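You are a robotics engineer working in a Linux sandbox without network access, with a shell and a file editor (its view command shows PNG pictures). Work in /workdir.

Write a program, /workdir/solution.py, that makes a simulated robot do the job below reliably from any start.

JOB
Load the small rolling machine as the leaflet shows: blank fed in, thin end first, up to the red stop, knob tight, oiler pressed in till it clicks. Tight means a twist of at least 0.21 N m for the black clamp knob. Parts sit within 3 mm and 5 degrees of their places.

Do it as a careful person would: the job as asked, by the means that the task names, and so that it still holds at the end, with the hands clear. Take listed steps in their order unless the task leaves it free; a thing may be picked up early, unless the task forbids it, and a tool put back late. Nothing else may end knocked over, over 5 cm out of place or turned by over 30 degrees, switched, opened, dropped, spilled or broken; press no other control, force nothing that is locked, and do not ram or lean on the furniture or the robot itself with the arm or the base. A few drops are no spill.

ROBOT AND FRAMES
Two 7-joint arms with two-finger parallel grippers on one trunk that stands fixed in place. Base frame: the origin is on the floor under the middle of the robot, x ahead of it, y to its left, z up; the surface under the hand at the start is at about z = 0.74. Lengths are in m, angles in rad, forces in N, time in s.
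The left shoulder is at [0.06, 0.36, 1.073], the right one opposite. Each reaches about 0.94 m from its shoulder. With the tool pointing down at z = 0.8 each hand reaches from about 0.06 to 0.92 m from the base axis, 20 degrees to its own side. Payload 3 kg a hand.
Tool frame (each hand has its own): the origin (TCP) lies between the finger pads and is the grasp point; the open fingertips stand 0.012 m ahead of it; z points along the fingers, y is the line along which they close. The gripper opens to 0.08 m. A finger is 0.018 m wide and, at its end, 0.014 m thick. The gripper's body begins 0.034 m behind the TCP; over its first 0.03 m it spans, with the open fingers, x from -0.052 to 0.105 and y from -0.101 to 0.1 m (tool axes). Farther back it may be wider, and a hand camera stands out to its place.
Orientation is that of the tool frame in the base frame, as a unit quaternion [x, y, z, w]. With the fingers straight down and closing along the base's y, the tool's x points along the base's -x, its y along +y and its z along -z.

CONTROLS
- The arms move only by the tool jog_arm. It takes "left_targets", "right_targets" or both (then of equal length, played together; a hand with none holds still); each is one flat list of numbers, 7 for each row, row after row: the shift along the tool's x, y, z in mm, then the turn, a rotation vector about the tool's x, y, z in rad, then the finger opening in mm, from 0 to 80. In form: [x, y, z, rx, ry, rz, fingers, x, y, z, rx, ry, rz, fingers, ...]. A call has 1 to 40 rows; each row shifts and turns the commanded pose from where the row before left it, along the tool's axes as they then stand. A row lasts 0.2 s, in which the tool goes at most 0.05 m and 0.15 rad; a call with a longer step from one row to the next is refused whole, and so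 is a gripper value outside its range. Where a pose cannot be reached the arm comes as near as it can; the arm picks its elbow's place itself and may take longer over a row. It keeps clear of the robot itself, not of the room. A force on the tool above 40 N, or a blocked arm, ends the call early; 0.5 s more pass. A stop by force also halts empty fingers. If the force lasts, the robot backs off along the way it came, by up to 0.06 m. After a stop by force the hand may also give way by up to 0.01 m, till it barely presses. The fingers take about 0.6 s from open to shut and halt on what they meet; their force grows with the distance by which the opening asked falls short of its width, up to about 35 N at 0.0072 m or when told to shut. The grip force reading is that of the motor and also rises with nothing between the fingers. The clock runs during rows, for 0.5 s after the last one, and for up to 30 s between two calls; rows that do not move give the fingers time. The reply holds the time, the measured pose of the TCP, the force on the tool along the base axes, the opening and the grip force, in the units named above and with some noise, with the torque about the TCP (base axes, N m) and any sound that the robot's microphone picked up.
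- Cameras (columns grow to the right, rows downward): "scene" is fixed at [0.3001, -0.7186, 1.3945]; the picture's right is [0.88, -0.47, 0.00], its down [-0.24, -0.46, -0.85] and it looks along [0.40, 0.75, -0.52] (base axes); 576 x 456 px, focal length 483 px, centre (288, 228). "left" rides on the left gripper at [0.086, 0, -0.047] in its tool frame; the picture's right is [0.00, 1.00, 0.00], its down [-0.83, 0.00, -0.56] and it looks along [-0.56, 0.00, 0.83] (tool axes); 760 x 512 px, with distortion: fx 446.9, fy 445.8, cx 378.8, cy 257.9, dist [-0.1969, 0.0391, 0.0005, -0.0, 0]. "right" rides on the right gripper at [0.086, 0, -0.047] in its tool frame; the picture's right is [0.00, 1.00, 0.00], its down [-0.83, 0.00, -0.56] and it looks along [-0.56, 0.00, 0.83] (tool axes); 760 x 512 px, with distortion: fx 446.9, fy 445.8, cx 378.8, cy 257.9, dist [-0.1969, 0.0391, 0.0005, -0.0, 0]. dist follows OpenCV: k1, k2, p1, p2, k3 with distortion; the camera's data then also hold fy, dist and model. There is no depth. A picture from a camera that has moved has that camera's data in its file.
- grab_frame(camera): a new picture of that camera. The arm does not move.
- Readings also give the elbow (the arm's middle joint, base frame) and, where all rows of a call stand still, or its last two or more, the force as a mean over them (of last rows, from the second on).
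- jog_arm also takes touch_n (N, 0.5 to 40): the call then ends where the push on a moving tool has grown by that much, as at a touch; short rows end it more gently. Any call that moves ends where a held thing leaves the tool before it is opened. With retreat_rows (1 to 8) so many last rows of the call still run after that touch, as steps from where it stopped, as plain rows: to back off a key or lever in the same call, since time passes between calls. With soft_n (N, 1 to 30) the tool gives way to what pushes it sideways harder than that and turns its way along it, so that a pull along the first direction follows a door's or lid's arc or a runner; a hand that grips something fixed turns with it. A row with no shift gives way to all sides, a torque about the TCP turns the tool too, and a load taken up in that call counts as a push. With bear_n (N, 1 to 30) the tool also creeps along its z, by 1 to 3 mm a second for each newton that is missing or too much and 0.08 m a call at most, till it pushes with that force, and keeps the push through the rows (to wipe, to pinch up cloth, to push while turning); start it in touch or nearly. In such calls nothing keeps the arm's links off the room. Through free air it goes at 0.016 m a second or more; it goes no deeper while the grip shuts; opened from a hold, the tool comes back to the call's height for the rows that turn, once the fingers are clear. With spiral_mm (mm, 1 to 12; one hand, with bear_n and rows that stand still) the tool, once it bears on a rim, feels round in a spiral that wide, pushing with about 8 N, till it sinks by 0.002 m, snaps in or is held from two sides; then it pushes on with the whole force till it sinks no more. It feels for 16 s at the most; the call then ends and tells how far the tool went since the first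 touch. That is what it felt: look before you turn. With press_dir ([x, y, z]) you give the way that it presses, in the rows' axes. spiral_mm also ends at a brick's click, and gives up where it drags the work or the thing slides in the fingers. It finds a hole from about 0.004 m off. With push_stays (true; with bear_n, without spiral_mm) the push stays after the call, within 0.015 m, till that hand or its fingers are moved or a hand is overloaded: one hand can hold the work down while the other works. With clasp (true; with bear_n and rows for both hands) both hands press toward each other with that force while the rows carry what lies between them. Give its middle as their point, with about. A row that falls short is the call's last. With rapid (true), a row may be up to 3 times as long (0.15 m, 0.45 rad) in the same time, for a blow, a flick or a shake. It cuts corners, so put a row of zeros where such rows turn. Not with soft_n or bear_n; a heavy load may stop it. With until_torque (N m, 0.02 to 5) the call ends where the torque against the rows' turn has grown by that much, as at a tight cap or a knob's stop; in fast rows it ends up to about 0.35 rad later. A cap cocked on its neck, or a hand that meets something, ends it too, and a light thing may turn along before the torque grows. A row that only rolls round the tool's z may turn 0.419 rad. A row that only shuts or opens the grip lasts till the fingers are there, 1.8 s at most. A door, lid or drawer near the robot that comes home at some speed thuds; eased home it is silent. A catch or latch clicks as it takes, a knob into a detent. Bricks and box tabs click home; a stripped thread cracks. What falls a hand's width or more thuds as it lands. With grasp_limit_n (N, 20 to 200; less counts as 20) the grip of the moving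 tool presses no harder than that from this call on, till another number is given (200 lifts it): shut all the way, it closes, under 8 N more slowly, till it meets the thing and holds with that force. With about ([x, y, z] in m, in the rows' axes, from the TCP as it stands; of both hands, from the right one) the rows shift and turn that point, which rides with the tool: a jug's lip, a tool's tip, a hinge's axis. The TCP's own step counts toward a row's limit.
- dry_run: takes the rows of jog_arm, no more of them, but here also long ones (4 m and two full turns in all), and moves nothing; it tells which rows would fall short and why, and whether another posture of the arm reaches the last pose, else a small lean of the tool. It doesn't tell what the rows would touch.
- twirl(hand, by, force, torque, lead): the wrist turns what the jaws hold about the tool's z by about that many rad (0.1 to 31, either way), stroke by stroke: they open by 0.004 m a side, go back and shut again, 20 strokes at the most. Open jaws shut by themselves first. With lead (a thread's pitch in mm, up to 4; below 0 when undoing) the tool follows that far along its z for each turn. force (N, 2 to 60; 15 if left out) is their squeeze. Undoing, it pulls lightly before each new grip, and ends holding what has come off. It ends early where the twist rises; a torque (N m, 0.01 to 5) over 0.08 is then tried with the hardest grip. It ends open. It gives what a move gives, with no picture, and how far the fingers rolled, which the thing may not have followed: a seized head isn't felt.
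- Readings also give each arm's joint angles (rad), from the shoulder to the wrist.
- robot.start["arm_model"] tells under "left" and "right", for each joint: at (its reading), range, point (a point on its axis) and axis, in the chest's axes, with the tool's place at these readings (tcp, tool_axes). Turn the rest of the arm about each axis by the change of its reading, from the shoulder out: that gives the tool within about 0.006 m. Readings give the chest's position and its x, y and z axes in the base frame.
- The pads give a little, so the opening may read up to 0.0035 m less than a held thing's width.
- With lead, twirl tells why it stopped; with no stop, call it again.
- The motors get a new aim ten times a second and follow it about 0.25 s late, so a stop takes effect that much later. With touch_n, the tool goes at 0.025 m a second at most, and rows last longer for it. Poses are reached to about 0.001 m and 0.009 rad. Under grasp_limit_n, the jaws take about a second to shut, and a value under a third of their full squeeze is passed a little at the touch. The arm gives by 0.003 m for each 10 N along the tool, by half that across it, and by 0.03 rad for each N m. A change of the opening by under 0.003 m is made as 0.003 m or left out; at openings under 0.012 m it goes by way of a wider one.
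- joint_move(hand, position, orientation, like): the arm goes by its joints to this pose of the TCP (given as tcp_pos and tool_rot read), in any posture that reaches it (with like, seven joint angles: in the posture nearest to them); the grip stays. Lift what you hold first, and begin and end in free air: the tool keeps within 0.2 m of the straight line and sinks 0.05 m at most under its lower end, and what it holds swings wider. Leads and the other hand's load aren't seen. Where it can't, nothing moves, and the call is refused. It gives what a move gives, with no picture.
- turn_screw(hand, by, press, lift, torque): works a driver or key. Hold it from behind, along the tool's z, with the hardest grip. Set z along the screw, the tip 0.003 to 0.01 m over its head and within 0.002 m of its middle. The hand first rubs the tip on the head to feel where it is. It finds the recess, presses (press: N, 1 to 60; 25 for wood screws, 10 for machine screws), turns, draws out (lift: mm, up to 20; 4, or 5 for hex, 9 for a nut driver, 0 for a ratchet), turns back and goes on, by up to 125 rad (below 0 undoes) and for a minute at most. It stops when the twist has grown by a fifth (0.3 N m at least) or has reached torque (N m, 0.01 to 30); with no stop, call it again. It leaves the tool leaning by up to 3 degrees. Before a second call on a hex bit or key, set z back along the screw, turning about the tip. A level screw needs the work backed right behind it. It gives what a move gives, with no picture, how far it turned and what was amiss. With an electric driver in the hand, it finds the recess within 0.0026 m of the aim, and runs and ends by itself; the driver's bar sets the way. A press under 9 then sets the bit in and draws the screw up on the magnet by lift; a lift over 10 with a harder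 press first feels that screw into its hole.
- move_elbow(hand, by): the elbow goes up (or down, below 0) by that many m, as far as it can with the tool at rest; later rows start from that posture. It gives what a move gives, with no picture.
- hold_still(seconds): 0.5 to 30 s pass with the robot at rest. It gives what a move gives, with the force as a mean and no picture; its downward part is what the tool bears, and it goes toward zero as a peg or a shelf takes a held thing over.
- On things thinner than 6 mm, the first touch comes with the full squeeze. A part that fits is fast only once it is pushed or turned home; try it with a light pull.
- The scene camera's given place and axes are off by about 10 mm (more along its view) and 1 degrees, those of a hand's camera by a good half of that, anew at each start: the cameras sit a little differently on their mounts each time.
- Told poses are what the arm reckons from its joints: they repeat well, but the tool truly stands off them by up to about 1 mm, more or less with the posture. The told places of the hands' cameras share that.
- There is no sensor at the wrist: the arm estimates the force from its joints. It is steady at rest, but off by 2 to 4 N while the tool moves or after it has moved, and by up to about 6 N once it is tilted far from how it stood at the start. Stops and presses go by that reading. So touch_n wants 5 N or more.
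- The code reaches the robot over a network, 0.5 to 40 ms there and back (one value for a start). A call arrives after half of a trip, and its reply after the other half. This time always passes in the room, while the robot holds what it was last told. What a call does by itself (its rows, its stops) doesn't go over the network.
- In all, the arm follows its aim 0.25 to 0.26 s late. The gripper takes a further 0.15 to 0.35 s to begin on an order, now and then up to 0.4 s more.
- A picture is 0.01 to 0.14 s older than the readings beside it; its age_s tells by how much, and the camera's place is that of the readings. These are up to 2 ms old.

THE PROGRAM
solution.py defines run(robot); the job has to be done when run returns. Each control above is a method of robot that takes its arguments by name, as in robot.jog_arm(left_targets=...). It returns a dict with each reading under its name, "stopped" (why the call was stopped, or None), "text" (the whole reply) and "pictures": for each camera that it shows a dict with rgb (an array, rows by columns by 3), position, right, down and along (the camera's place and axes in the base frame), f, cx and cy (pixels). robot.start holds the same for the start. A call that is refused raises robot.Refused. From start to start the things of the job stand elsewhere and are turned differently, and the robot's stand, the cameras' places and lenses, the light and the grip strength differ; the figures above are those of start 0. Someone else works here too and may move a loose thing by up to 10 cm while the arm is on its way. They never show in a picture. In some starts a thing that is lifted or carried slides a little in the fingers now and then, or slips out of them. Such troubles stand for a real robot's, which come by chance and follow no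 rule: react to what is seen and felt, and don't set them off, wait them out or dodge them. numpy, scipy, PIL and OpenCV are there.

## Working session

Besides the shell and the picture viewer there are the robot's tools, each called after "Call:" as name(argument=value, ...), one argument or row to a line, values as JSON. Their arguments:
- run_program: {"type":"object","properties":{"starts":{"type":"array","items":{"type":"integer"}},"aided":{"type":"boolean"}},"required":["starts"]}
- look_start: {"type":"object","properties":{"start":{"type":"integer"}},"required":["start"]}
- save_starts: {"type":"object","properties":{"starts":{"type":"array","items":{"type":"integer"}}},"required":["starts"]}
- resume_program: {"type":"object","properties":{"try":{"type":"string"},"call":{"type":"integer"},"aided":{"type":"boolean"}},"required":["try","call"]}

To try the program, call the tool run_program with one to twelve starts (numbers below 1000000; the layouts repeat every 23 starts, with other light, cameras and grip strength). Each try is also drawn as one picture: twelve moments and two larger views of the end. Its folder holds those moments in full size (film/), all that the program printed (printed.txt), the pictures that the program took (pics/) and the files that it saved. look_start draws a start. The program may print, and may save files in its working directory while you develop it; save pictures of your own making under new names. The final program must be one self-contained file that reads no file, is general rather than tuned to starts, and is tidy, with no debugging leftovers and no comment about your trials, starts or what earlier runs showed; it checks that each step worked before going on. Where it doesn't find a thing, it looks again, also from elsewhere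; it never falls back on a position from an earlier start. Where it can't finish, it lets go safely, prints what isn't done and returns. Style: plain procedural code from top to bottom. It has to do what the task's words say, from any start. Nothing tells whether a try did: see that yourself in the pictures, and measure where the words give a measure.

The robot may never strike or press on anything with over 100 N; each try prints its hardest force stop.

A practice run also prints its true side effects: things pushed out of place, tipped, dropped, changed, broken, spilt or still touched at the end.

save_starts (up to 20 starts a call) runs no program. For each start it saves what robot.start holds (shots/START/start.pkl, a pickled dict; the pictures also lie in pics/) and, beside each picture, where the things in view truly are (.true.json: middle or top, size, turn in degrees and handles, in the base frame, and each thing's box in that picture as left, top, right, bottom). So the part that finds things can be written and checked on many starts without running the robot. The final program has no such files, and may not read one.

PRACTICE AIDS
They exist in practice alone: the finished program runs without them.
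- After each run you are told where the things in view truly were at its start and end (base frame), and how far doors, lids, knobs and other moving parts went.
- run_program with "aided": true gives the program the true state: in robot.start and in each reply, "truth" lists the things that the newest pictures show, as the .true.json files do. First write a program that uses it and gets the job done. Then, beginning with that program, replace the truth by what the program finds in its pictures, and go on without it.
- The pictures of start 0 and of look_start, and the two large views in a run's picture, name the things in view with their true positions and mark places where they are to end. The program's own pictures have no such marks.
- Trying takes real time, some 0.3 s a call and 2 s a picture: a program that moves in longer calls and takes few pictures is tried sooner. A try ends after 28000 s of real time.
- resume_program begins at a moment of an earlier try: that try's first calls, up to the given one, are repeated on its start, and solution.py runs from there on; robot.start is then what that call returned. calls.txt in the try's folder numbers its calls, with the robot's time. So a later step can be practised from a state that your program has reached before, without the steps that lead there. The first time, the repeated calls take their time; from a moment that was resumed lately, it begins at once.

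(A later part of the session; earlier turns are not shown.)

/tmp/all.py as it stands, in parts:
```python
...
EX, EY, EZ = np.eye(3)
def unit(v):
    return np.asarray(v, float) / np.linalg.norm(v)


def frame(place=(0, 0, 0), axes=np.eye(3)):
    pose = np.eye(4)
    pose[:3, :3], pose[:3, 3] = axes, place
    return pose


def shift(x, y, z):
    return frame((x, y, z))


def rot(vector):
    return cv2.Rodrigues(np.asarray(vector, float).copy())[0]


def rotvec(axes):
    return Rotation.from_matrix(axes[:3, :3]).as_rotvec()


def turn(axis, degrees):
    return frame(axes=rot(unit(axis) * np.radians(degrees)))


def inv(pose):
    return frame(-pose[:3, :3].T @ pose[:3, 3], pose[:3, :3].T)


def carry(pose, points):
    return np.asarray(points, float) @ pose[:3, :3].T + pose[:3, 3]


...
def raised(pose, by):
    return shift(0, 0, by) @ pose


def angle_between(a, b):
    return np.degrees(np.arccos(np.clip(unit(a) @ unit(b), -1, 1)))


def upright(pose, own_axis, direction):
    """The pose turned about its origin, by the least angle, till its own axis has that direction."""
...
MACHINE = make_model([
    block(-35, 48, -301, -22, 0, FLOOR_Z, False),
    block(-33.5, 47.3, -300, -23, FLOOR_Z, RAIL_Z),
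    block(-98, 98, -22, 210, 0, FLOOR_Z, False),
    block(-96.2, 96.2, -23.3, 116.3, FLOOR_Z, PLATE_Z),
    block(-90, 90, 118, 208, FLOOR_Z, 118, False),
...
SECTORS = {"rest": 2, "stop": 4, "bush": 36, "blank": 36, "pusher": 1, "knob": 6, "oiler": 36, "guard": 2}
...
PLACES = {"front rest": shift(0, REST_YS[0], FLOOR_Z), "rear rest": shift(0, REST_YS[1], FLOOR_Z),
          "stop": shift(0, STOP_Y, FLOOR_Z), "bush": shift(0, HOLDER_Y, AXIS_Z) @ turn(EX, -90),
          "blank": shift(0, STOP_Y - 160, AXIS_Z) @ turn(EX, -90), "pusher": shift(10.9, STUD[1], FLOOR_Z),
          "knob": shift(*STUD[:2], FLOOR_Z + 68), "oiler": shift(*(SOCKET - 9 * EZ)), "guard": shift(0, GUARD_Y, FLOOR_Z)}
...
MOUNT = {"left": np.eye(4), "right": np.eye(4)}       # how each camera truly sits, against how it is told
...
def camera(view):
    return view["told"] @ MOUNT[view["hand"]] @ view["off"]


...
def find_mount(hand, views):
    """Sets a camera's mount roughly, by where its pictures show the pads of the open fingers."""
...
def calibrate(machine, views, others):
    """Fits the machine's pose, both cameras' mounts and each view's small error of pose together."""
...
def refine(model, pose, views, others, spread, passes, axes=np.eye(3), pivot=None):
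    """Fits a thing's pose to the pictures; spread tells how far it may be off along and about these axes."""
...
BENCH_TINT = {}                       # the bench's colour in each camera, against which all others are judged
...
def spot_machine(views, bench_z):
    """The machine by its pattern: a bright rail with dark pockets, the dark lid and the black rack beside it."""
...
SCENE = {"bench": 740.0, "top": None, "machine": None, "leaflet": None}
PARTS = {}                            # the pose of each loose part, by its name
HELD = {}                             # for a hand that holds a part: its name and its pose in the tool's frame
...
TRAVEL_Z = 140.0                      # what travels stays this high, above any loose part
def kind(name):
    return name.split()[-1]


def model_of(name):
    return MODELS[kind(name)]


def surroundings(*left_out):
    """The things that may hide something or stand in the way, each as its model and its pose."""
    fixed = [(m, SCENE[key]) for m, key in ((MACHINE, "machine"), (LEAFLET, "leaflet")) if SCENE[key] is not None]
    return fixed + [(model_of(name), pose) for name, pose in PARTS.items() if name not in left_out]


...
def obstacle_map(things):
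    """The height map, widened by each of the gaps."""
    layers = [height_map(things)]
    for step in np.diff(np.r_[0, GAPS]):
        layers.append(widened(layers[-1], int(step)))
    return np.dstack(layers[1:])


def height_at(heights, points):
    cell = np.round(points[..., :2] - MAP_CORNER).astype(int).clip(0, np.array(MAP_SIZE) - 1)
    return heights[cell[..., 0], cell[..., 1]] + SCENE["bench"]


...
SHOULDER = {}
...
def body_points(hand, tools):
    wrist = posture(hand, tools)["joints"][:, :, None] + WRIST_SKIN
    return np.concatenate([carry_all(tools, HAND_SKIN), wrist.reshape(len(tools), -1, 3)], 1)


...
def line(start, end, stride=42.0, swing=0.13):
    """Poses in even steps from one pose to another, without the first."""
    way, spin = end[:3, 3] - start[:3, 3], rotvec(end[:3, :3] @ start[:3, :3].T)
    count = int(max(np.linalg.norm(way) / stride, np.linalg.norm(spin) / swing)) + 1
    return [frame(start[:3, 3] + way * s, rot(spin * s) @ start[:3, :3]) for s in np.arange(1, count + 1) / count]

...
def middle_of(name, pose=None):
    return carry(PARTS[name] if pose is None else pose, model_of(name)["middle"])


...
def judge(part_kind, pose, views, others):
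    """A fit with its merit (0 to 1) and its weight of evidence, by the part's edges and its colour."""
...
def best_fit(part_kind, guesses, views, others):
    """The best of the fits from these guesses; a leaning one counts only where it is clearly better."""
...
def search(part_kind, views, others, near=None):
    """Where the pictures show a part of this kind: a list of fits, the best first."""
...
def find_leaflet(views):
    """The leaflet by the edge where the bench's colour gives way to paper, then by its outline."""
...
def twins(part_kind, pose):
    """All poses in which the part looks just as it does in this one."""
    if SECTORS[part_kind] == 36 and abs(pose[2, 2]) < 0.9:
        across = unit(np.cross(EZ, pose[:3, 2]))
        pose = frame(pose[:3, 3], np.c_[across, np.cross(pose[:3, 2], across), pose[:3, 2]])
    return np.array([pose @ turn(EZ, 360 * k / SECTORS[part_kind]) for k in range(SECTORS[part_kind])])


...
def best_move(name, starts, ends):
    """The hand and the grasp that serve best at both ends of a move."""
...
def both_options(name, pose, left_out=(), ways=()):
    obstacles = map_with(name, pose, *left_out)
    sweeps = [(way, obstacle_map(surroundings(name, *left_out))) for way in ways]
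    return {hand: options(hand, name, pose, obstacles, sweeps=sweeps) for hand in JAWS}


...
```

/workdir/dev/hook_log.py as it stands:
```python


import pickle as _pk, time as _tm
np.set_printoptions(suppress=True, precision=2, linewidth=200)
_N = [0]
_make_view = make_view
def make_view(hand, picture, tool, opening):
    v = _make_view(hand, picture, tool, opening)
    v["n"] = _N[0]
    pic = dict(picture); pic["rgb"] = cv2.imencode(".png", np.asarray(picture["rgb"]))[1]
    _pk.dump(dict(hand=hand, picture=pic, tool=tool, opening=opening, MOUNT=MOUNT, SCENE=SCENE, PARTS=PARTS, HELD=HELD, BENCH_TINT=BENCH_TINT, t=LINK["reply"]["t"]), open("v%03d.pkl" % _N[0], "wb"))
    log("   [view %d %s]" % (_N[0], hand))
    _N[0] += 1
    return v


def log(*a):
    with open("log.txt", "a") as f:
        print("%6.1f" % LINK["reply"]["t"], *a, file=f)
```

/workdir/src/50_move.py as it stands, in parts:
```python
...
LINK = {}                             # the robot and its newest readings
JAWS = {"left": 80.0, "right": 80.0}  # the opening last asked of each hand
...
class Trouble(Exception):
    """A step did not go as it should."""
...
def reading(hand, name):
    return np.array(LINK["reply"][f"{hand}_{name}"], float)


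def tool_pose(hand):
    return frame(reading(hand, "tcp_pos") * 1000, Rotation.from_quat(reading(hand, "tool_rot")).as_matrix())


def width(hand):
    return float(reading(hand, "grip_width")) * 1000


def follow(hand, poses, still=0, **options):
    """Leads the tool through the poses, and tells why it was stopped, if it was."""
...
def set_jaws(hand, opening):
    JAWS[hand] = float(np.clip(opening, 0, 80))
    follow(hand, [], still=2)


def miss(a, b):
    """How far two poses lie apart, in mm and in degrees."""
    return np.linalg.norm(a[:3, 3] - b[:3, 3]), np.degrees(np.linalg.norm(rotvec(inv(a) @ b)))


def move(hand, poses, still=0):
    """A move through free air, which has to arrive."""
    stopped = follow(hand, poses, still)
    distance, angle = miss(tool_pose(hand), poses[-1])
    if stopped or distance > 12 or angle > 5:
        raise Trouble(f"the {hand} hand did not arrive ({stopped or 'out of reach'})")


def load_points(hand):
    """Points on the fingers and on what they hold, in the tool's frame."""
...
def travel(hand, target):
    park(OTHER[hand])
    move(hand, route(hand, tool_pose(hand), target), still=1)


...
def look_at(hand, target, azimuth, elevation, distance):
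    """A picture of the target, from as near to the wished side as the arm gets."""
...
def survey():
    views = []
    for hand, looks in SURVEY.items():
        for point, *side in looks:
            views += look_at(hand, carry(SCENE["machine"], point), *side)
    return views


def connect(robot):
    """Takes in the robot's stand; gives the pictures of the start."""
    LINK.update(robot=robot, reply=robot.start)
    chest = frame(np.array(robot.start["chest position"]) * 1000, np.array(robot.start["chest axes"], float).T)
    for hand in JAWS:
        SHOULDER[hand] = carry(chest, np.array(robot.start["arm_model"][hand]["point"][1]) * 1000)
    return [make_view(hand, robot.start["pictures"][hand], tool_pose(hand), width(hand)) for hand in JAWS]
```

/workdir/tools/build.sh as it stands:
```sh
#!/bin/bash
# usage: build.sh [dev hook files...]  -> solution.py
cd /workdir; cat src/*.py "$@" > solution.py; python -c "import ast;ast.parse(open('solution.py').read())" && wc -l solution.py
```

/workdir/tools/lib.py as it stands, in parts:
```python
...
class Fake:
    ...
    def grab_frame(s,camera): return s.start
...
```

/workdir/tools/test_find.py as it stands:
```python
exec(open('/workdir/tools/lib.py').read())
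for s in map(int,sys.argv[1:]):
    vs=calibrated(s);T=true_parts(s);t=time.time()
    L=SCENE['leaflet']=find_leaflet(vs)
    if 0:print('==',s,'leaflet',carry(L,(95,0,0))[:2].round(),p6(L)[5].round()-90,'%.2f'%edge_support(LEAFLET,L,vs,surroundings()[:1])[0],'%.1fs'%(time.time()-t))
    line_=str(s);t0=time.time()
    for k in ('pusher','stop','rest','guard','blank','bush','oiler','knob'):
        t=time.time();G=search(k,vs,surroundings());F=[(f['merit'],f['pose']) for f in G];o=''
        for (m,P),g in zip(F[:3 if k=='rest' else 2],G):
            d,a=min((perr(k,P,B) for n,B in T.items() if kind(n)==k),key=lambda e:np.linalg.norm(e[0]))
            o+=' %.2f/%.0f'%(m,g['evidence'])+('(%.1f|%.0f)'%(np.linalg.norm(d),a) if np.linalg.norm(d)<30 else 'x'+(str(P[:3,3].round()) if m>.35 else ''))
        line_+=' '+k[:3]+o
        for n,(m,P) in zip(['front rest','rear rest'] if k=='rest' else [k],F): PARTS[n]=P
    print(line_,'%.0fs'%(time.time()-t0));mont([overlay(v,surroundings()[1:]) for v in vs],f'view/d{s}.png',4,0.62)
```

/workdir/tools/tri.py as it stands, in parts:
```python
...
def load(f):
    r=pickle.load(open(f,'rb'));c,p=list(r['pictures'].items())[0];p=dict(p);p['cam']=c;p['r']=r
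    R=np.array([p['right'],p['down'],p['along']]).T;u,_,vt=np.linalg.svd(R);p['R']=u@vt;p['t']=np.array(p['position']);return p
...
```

```bash
cd /workdir
cat > src/80_act.py <<'EOF'

# ---------------------------------------------------------------- keeping track of the parts

SEEN = 0.3                            # the merit from which a fit counts
FINE = [(3, 5), (3, 0), (2, 0), (2, 0)]


def place_of(name):
    return SCENE["machine"] @ PLACES[name]


def apart(name, pose, other):
    """How far two poses of a part differ, in mm and in degrees, leaving out turns that change nothing."""
    distance = np.linalg.norm(middle_of(name, pose) - middle_of(name, other))
    if SECTORS[kind(name)] == 36 or name == "knob":
        return distance, angle_between(pose[:3, 2], other[:3, 2])
    return distance, min(miss(twin, other)[1] for twin in twins(kind(name), pose))


def nearest_twin(name, pose, to):
    """The pose among those that look like this one that is turned least from another."""
    if SECTORS[kind(name)] == 36 or name == "knob":
        return frame(pose[:3, 3], upright(to, EZ, pose[:3, 2])[:3, :3])
    return min(twins(kind(name), pose), key=lambda twin: miss(twin, to)[1])


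def steadied(view, others):
    """Takes the arm's own small error out of a view, by the machine; gives the machine as this view had it."""
    machine = refine(MACHINE, SCENE["machine"], [view], others, [1.2, 1.2, 1.2, 1.5e-3, 1.5e-3, 2e-3], FINE,
                     pivot=view["tool"][:3, 3])
    view["off"] = inv(camera(view)) @ SCENE["machine"] @ inv(machine) @ camera(view)
    return machine


def find(name, views, near=None):
    """Looks for a part in these views, and notes where it is."""
    PARTS.pop(name, None)
    for fit in search(kind(name), views, surroundings(), near):
        log("   find", name, "%.2f %.0f" % (fit["merit"], fit["evidence"]), p6(fit["pose"]))
        if fit["merit"] > SEEN and fit["evidence"] > 50:
            PARTS[name] = fit["pose"]
            return True
    return False


def views_round(point, count):
    """Pictures of one spot from several sides, taken by the nearer hand that is empty."""
    hand = min(set(JAWS) - set(HELD), key=lambda h: np.linalg.norm(point - SHOULDER[h]))
    set_jaws(hand, 80)
    sides = [(0, 66, 330), (55, 58, 330), (-55, 58, 330), (0, 45, 330)][:count]
    return [view for side in sides for view in look_at(hand, point, *side)]


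def find_again(name, near):
    """Looks for a part that is not where it was thought to be: first nearby, then all over the bench."""
    PARTS.pop(name, None)
    if not find(name, views_round(np.array([*near[:2], SCENE["bench"] + 20]), 3), near):
        for hand in set(JAWS) - set(HELD):
            set_jaws(hand, 80)
        if not find(name, survey()):
            raise Trouble(f"the {name} is not to be seen")


# ---------------------------------------------------------------- picking up

def arrive(hand, target, within=0.35):
    """Works off what the arm falls short of a pose."""
    for _ in range(3):
        distance, angle = miss(tool_pose(hand), target)
        if distance < within and angle < within:
            break
        move(hand, line(tool_pose(hand), target), still=1)


def feel(hand, target, force, stride=2.0):
    """Goes slowly to a pose, and stops where it meets something."""
    return follow(hand, line(tool_pose(hand), target, stride), touch_n=force)


def lift_needed(hand, tool, obstacles, margin):
    """By how much a tool pose must be raised to keep all that goes with it above these obstacles."""
    points = np.vstack([body_points(hand, tool[None])[0], carry(tool, load_points(hand))])
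    return max((height_at(obstacles, points) + margin - points[:, 2]).max(), 0.0)


def hover(hand, tool):
    """The pose above this one from which the hand travels."""
    lowest = carry(tool, load_points(hand))[:, 2].min()
    return raised(tool, max(SCENE["bench"] + TRAVEL_Z - lowest, 30))


def look_again(name, views):
    """Fits a part anew to close views; tells whether it still is where it was."""
    fit = best_fit(kind(name), [PARTS[name]], views, surroundings(name))
    log("   again", name, "%.2f" % fit["merit"], p6(fit["pose"]), np.round(apart(name, fit["pose"], PARTS[name]), 2))
    if fit["merit"] > SEEN:
        PARTS[name] = fit["pose"]
    return fit["merit"] > SEEN


def pick(plan):
    """Takes the part as planned and lifts it; gives False, with the hand empty, if the part has to be found anew."""
    name, hand, planned = plan["name"], plan["hand"], PARTS[plan["name"]]
    JAWS[hand] = max(plan["opening"], 60)
    travel(hand, hover(hand, plan["tool"]))
    views = [snap(hand)]
    if not look_again(name, views):
        find_again(name, middle_of(name))
        return False
    low = lift_needed(hand, plan["tool"], obstacle_map(surroundings())[..., -2], 12)
    if low < tool_pose(hand)[2, 3] - plan["tool"][2, 3] - 25:
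        move(hand, line(tool_pose(hand), raised(plan["tool"], max(low, 40))), still=1)
        views.append(snap(hand))
        if not look_again(name, views[1:]) or not look_again(name, views):
            find_again(name, middle_of(name))
            return False
    if max(apart(name, PARTS[name], planned)) > 5:
        return False
    PARTS[name] = nearest_twin(name, PARTS[name], planned)
    tool = PARTS[name] @ inv(planned) @ plan["tool"]
    set_jaws(hand, plan["opening"])
    arrive(hand, raised(tool, min(low, tool_pose(hand)[2, 3] - tool[2, 3])), 0.6)
    stopped = feel(hand, tool, 9, 4.5)
    log("   down", stopped, p6(inv(tool) @ tool_pose(hand)), reading(hand, "force"))
    if stopped and miss(tool_pose(hand), tool)[0] > 3.5:
        raise Trouble(f"the fingers met something on their way to the {name}")
    if not stopped:
        arrive(hand, tool, 0.8)
    set_jaws(hand, 0)
    log("   grip", width(hand), plan["width"], reading(hand, "grip_force"), reading(hand, "force"))
    if not -5 < width(hand) - plan["width"] < 4:
        raise Trouble(f"the fingers closed to {width(hand):.0f} mm on the {name}")
    in_hand = inv(tool_pose(hand)) @ PARTS.pop(name)
    HELD[hand] = name, GRASP_CENTRING(in_hand, inv(plan["tool"]) @ planned)
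    carry_along(hand, line(tool_pose(hand), raised(tool, 12), 6) + line(raised(tool, 12), hover(hand, tool)))
    return True


def GRASP_CENTRING(in_hand, planned):
    """The pads shift and turn a part till it lies between them as planned; along them it stays where it was."""
    off = in_hand @ inv(planned)
    return frame(off[:3, 3] * (1, 0, 1), rot(rotvec(off) * EY)) @ planned


def carry_along(hand, poses, still=0):
    move(hand, poses, still)
    if width(hand) < 4:
        raise Trouble(f"the {HELD[hand][0]} has left the fingers")


# ---------------------------------------------------------------- putting down

def look_at_load(hand):
    """Fits the held part's pose in the hand to a new picture; gives the machine as that picture shows it."""
    name, in_hand = HELD[hand]
    view = snap(hand)
    tool, model = view["tool"], model_of(name)
    twist = 0.03 if name in ("stop", "guard", "knob") else 0.008

    def fit_from(slide_x, slide_z, pitch):
        guess = tool @ shift(slide_x, 0, slide_z) @ turn(EY, pitch) @ in_hand
        pose = refine(model, guess, [view], surroundings(), [2, 0.3, 2, 0.008, 0.06, twist], [(4, 14)] + FINE, tool[:3, :3], tool[:3, 3])
        return judge(kind(name), pose, [view], surroundings())

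    fit = fit_from(0, 0, 0)
    if fit["merit"] < 0.45:
        fit = max([fit] + [fit_from(x, z, pitch) for x in (-6, 0, 6) for z in (-4, 3, 10) for pitch in (-30, -15, 0, 15, 30)],
                  key=lambda f: f["evidence"])
    log("   in hand", name, "%.2f" % fit["merit"], p6(inv(tool) @ fit["pose"] @ inv(in_hand)))
    if fit["merit"] > 0.2:
        HELD[hand] = name, inv(tool) @ fit["pose"]
    machine = steadied(view, surroundings()[1:] + [(model, tool @ HELD[hand][1])])
    log("   machine", carry(machine @ inv(SCENE["machine"]), tool[:3, 3]) - tool[:3, 3], p6(inv(SCENE["machine"]) @ machine)[3:])
    return machine


def tool_for(hand, pose):
    """The tool pose that brings the held part to this pose."""
    return pose @ inv(HELD[hand][1])


def held_pose(hand):
    return tool_pose(hand) @ HELD[hand][1]


def bring(plan, way, depth):
    """Brings the held part before its place, which it is to enter by depth along way; gives that place as last seen."""
    hand, name = plan["hand"], plan["name"]
    in_machine = inv(SCENE["machine"]) @ plan["end"]
    travel(hand, hover(hand, tool_for(hand, frame(-way * (depth + 5)) @ plan["end"])))
    for _ in range(4):
        goal = nearest_twin(name, look_at_load(hand) @ in_machine, held_pose(hand))
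        ready = tool_for(hand, frame(-way * (depth + 4)) @ goal)
        off = miss(held_pose(hand), frame(-way * (depth + 4)) @ goal)
        log("   off", np.round(off, 2))
        if off[0] < 3 and off[1] < 1.5:
            break
        above = raised(ready, max(tool_pose(hand)[2, 3] - ready[2, 3], 0))
        carry_along(hand, (line(tool_pose(hand), above) if miss(tool_pose(hand), above)[0] > 2 else [])
                    + line(above, raised(ready, 8), 30) * int(above[2, 3] > ready[2, 3] + 8) + [ready], still=1)
    return goal


def seat(hand, goal, way, depth, force):
    """Pushes the held part into its place; where it meets the rim, it tries a little to each side."""
    across = unit(np.cross(way, EX))
    for u, v in [(0, 0)] + [(r * np.cos(a), r * np.sin(a)) for r in (1.1, 2.2) for a in np.radians([0, 180, 90, 270, 45, 225, 135, 315])]:
        aim = frame(u * np.cross(across, way) + v * across) @ goal
        arrive(hand, tool_for(hand, frame(-way * (depth + 2)) @ aim))
        log("   ready", p6(inv(aim) @ held_pose(hand)), reading(hand, "force"))
        stopped = feel(hand, tool_for(hand, frame(way * 1.5) @ aim), force)
        short = (goal[:3, 3] - held_pose(hand)[:3, 3]) @ way
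        log("   seat", (round(u, 1), round(v, 1)), stopped, "short %.1f" % short, p6(inv(aim) @ held_pose(hand)), reading(hand, "force"), sound())
        if short < 2.0:
            return
    raise Trouble(f"the {HELD[hand][0]} does not go into its place")


def let_go(hand, opening):
    """Opens the jaws, notes where the part was left, and lifts the hand clear."""
    name, _ = HELD[hand]
    PARTS[name] = held_pose(hand)
    del HELD[hand]
    set_jaws(hand, opening)
    low = lift_needed(hand, tool_pose(hand), obstacle_map(surroundings())[..., 2], 10)
    start = tool_pose(hand)
    move(hand, line(start, raised(start, min(low, 30)), 10))
    JAWS[hand] = 80
    move(hand, line(tool_pose(hand), raised(start, max(low, 70))), still=1)
EOF
cat >> src/50_move.py <<'EOF'


def sound():
    return LINK["reply"].get("sound")
EOF
cat >> dev/hook_log.py <<'EOF'


def p6(P):
    return np.r_[P[:3, 3], np.degrees(rotvec(P))]


_order = order
def order(control, **k):
    r = _order(control, **k)
    _N.append(0)
    extra = [l for l in r["text"].split("\n") if not l.startswith(("t:", "left_", "right_", "chest"))]
    if extra: log("      ~", control, " | ".join(extra)[:400], [x for x in r if not x.startswith(("left_", "right_", "chest")) and x not in ("t", "text", "stopped", "pictures")])
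    return r


_snap = snap
def snap(hand):
    r = LINK["robot"].grab_frame(camera=hand)
    _N.append(0)
    v = make_view(hand, r["pictures"][hand], tool_pose(hand), width(hand))
    if "truth" in r:
        T = r["truth"]
        _pk.dump(T, open("t%03d.pkl" % v["n"], "wb"))
    return v


def mark_(what):
    _pk.dump(dict(MOUNT=MOUNT, SCENE=SCENE, PARTS=PARTS, HELD=HELD, BENCH_TINT=BENCH_TINT, JAWS=JAWS, SHOULDER=SHOULDER), open("s%03d.pkl" % (len(_N) - 1), "wb"))
    log("=====", what, "call", len(_N) - 1)


def restore(robot, f):
    d = _pk.load(open(f, "rb"))
    for k in d:
        globals()[k].clear(); globals()[k].update(d[k])
    LINK.update(robot=robot, reply=robot.start)
EOF
cat > dev/hook_a.py <<'EOF'


def run(robot):
    views = connect(robot)
    for hand in JAWS:
        find_mount(hand, views)
    SCENE["machine"] = spot_machine(views, SCENE["bench"])[1]
    views = survey()
    SCENE["machine"] = calibrate(spot_machine(views, SCENE["bench"])[1], views, [])
    SCENE["bench"] = SCENE["machine"][2, 3]
    SCENE["leaflet"] = find_leaflet(views)
    log(p6(SCENE["machine"]), [p6(m) for m in MOUNT.values()])
    for name in ("pusher", "stop", "front rest", "rear rest", "guard", "blank", "bush", "oiler", "knob"):
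        find(name, views)
    if PARTS["rear rest"][1, 3] > PARTS["front rest"][1, 3]:
        PARTS["rear rest"], PARTS["front rest"] = PARTS["front rest"], PARTS["rear rest"]
    for name, way, depth in (("front rest", -EZ, 6), ("rear rest", -EZ, 6), ("stop", -EZ, 12), ("bush", EY, 19)):
        mark_(name)
        goal, ways = place_of(name), []
        if name == "bush":
            goal, ways = shift(0, -8, 0) @ goal, [(0, -23, 0)]
        for _ in range(3):
            plan = best_move(name, both_options(name, PARTS[name]), both_options(name, goal, ways=ways))
            log(plan["hand"], plan["cost"], plan["opening"], plan["release"], p6(plan["tool"]))
            if pick(plan):
                break
        goal = bring(plan, way, depth)
        seat(plan["hand"], goal, way, depth, 12)
        let_go(plan["hand"], plan["release"])
        view = snap(plan["hand"])
        steadied(view, surroundings()[1:])
        look_again(name, [view])
        log("   placed", p6(inv(place_of(name)) @ nearest_twin(name, PARTS[name], place_of(name))))
    mark_("end")
EOF
tools/build.sh dev/hook_log.py dev/hook_a.py
```

```text
1492 solution.py
```

Call:
run_program(
  starts=[17],
  aided=true,
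)

```text
start 17: the program crashed; ended at 85 s after 33 calls; force stops 0; side effects: none; picture: runs/009_start17/film.png
truly, at the start (base frame, m): green vee rest middle [0.545, 0.017, 0.769], turned -1.0 degrees; green vee rest middle [0.611, -0.028, 0.769], turned 18.0 degrees; red depth stop middle [0.624, 0.21, 0.796], turned -81.0 degrees; bronze guide bush middle [0.568, 0.248, 0.756], turned -124.0 degrees; short steel blank middle [0.685, -0.17, 0.766], turned -90.0 degrees; blue pusher block middle [0.612, -0.334, 0.774], turned -78.0 degrees; clear die guard middle [0.853, -0.406, 0.803], turned 174.0 degrees; black clamp knob middle [0.604, -0.265, 0.752], turned -87.0 degrees; brass drip oiler middle [0.602, -0.106, 0.752], turned -133.0 degrees
truly, at the end (base frame, m): green vee rest middle [0.568, 0.07, 0.76], turned -34.0 degrees; green vee rest middle [0.611, -0.028, 0.769], turned 18.0 degrees; red depth stop middle [0.624, 0.21, 0.796], turned -81.0 degrees; bronze guide bush middle [0.568, 0.248, 0.756], turned -124.0 degrees; short steel blank middle [0.685, -0.17, 0.766], turned -90.0 degrees; blue pusher block middle [0.612, -0.334, 0.774], turned -78.0 degrees; clear die guard middle [0.853, -0.406, 0.803], turned 174.0 degrees; black clamp knob middle [0.604, -0.265, 0.752], turned -87.0 degrees; brass drip oiler middle [0.602, -0.106, 0.752], turned -133.0 degrees
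Traceback (most recent call last):
  File "solution.py", line 1483, in run
    if pick(plan):
       ~~~~^^^^^^
  File "solution.py", line 1309, in pick
    carry_along(hand, line(tool_pose(hand), raised(tool, 12), 6) + line(raised(tool, 12), hover(hand, tool)))
    ~~~~~~~~~~~^^^^^^^^^^^^^^^^^^^^^^^^^^^^^^^^^^^^^^^^^^^^^^^^^^^^^^^^^^^^^^^^^^^^^^^^^^^^^^^^^^^^^^^^^^^^^^
  File "solution.py", line 1320, in carry_along
    move(hand, poses, still)
    ~~~~^^^^^^^^^^^^^^^^^^^^
  File "solution.py", line 770, in move
    raise Trouble(f"the {hand} hand did not arrive ({stopped or 'out of reach'})")
<run_path>.Trouble: the right hand did not arrive (stopped in row 7 (right hand): the held thing left the tool; the commanded pose is now the measured one)
```

```bash
cd /workdir && ls runs/009_start17 runs/009_start17/film && cat runs/009_start17/calls.txt | tail -30 && cat runs/009_start17/log.txt | tail -60 && wc -l src/*.py dev/*.py tools/*
```

```text
runs/009_start17:
calls.txt
film
film.png
log.txt
pics
printed.txt
s022.pkl
solution.py
t002.pkl
t003.pkl
t004.pkl
t005.pkl
t006.pkl
t007.pkl
t008.pkl
t009.pkl
t010.pkl
t011.pkl
t012.pkl
t013.pkl
v000.pkl
v001.pkl
v002.pkl
v003.pkl
v004.pkl
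v005.pkl
v006.pkl
v007.pkl
v008.pkl
v009.pkl
v010.pkl
v011.pkl
v012.pkl
v013.pkl

runs/009_start17/film:
00_0s.png
01_7s.png
02_14s.png
03_19s.png
04_26s.png
05_32s.png
06_32s.png
07_37s.png
08_71s.png
09_77s.png
10_82s.png
11_85s.png
4 10.0 s jog_arm
5 10.0 s grab_frame
6 13.6 s jog_arm
7 13.6 s grab_frame
8 16.2 s jog_arm
9 16.2 s grab_frame
10 18.9 s jog_arm
11 18.9 s grab_frame
12 22.7 s jog_arm
13 25.9 s jog_arm
14 25.9 s grab_frame
15 28.7 s jog_arm
16 28.8 s grab_frame
17 32.4 s jog_arm
18 32.4 s grab_frame
19 35.0 s jog_arm
20 35.0 s grab_frame
21 37.4 s jog_arm
22 37.4 s grab_frame
23 71.1 s jog_arm
24 75.4 s jog_arm
25 75.4 s grab_frame
26 76.8 s jog_arm
27 76.8 s grab_frame
28 77.9 s jog_arm
29 78.8 s jog_arm
30 81.2 s jog_arm
31 82.1 s jog_arm
32 83.6 s jog_arm
33 85.4 s jog_arm
   0.0    [view 0 left]
   0.0    [view 1 right]
   4.6       ~ jog_arm left joints allow a turn about the tool's z of: [4.363, -3.316] ["left joints allow a turn about the tool's z of", 'truth']
   7.2       ~ jog_arm right joints allow a turn about the tool's z of: [1.047, -5.236] ["right joints allow a turn about the tool's z of", 'truth']
   7.2    [view 2 right]
  10.0       ~ jog_arm right joints allow a turn about the tool's z of: [1.92, -3.84] ["right joints allow a turn about the tool's z of", 'truth']
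  10.0    [view 3 right]
  13.6       ~ jog_arm right joints allow a turn about the tool's z of: [3.316, -2.967] ["right joints allow a turn about the tool's z of", 'truth']
  13.6    [view 4 right]
  16.2       ~ jog_arm right joints allow a turn about the tool's z of: [2.443, -3.665] ["right joints allow a turn about the tool's z of", 'truth']
  16.2    [view 5 right]
  18.9       ~ jog_arm right joints allow a turn about the tool's z of: [2.269, -4.538] ["right joints allow a turn about the tool's z of", 'truth']
  18.9    [view 6 right]
  22.7       ~ jog_arm right joints allow a turn about the tool's z of: [3.316, -4.363] ["right joints allow a turn about the tool's z of", 'truth']
  25.9       ~ jog_arm left joints allow a turn about the tool's z of: [5.236, -1.047] ["left joints allow a turn about the tool's z of", 'truth']
  25.9    [view 7 left]
  28.7       ~ jog_arm left joints allow a turn about the tool's z of: [3.84, -1.745] ["left joints allow a turn about the tool's z of", 'truth']
  28.7    [view 8 left]
  32.4       ~ jog_arm left joints allow a turn about the tool's z of: [2.618, -3.316] ["left joints allow a turn about the tool's z of", 'truth']
  32.4    [view 9 left]
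  35.0       ~ jog_arm left joints allow a turn about the tool's z of: [3.665, -2.443] ["left joints allow a turn about the tool's z of", 'truth']
  35.0    [view 10 left]
  37.4       ~ jog_arm left joints allow a turn about the tool's z of: [4.712, -2.094] ["left joints allow a turn about the tool's z of", 'truth']
  37.4    [view 11 left]
  37.4 [784.92  49.37 740.65  -0.01  -0.    -0.03] [array([ 3.96, -0.33, -6.63, -0.09, -0.81,  0.85]), array([ -0.01,  -4.1 , -10.83,   0.05,  -0.78,   0.05])]
  37.4    find pusher 0.73 375 [ 613.2  -343.15  740.84   -0.03    0.03   12.52]
  37.4    find stop 0.70 288 [ 624.25  210.21  740.8     0.01    0.01 -172.21]
  37.4    find front rest 0.74 652 [611.12 -28.38 740.71  -0.03  -0.02 107.8 ]
  37.4    find rear rest 0.73 452 [545.14  16.62 740.69   0.03  -0.02  89.46]
  37.4    find guard 0.46 585 [ 852.25 -406.89  740.64   -0.01    0.     84.15]
  37.4    find blank 0.72 1330 [ 684.72 -170.56  766.3     0.07  127.25  127.25]
  37.4    find bush 0.65 206 [564.49 242.07 757.47  35.91 117.05  99.94]
  37.4    find oiler 0.45 309 [ 585.89 -122.95  752.64   40.35  102.06  102.05]
  37.4    find knob 0.63 212 [ 602.93 -265.86  740.92   -0.02    0.    122.24]
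  37.4 ===== front rest call 22
  37.4 right 3.35037309235736 64.0 64.0 [545.14  16.59 786.69   0.81 170.    -0.02]
  71.1       ~ jog_arm left joints allow a turn about the tool's z of: [4.363, -3.316] ["left joints allow a turn about the tool's z of", 'truth']
  75.4       ~ jog_arm right joints allow a turn about the tool's z of: [1.92, -5.061] ["right joints allow a turn about the tool's z of", 'truth']
  75.4    [view 12 right]
  75.4    again front rest 0.66 [545.34  16.52 740.66   0.01  -0.04  89.11] [0.22 0.34]
  76.8       ~ jog_arm right joints allow a turn about the tool's z of: [1.92, -5.061] ["right joints allow a turn about the tool's z of", 'truth']
  76.8    [view 13 right]
  76.8    again front rest 0.56 [545.46  16.57 740.72   0.    -0.05  88.97] [0.14 0.14]
  76.8    again front rest 0.62 [545.4   16.55 740.76  -0.02  -0.07  89.02] [0.09 0.06]
  77.9       ~ jog_arm right joints allow a turn about the tool's z of: [1.92, -5.061] ["right joints allow a turn about the tool's z of", 'truth']
  78.8       ~ jog_arm right joints allow a turn about the tool's z of: [1.92, -5.061] ["right joints allow a turn about the tool's z of", 'truth']
  81.2       ~ jog_arm right joints allow a turn about the tool's z of: [1.92, -5.061] ["right joints allow a turn about the tool's z of", 'truth']
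  81.2    down None [ 0.11  0.88  0.25 -0.05 -0.04  0.06] [ 0.1 -0.9  1.8]
  82.1       ~ jog_arm right joints allow a turn about the tool's z of: [1.92, -5.061] ["right joints allow a turn about the tool's z of", 'truth']
  83.6       ~ jog_arm right joints allow a turn about the tool's z of: [1.92, -5.061] ["right joints allow a turn about the tool's z of", 'truth']
  83.6    grip 39.800000000000004 40 22.8 [-0.2 -0.6  0.6]
  85.4       ~ jog_arm right joints allow a turn about the tool's z of: [1.92, -5.061] | stopped in row 7 (right hand): the held thing left the tool; the commanded pose is now the measured one ["right joints allow a turn about the tool's z of", 'stopped in row 7 (right hand)', 'truth']
   191 src/10_geom.py
   105 src/20_models.py
   273 src/30_see.py
   143 src/40_room.py
   148 src/50_move.py
   160 src/60_find.py
   154 src/70_plan.py
   229 src/80_act.py
    68 dev/base0.py
    34 dev/hook_a.py
    55 dev/hook_log.py
     9 dev/hook_survey.py
     3 tools/build.sh
    10 tools/cal19.pkl
    12 tools/cals.pkl
    38 tools/dims.py
    91 tools/lib.py
    14 tools/mont.py
     3 tools/parts19.pkl
     8 tools/pk.py
    14 tools/test_find.py
    27 tools/test_plan.py
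    96 tools/tri.py
  1885 total
```

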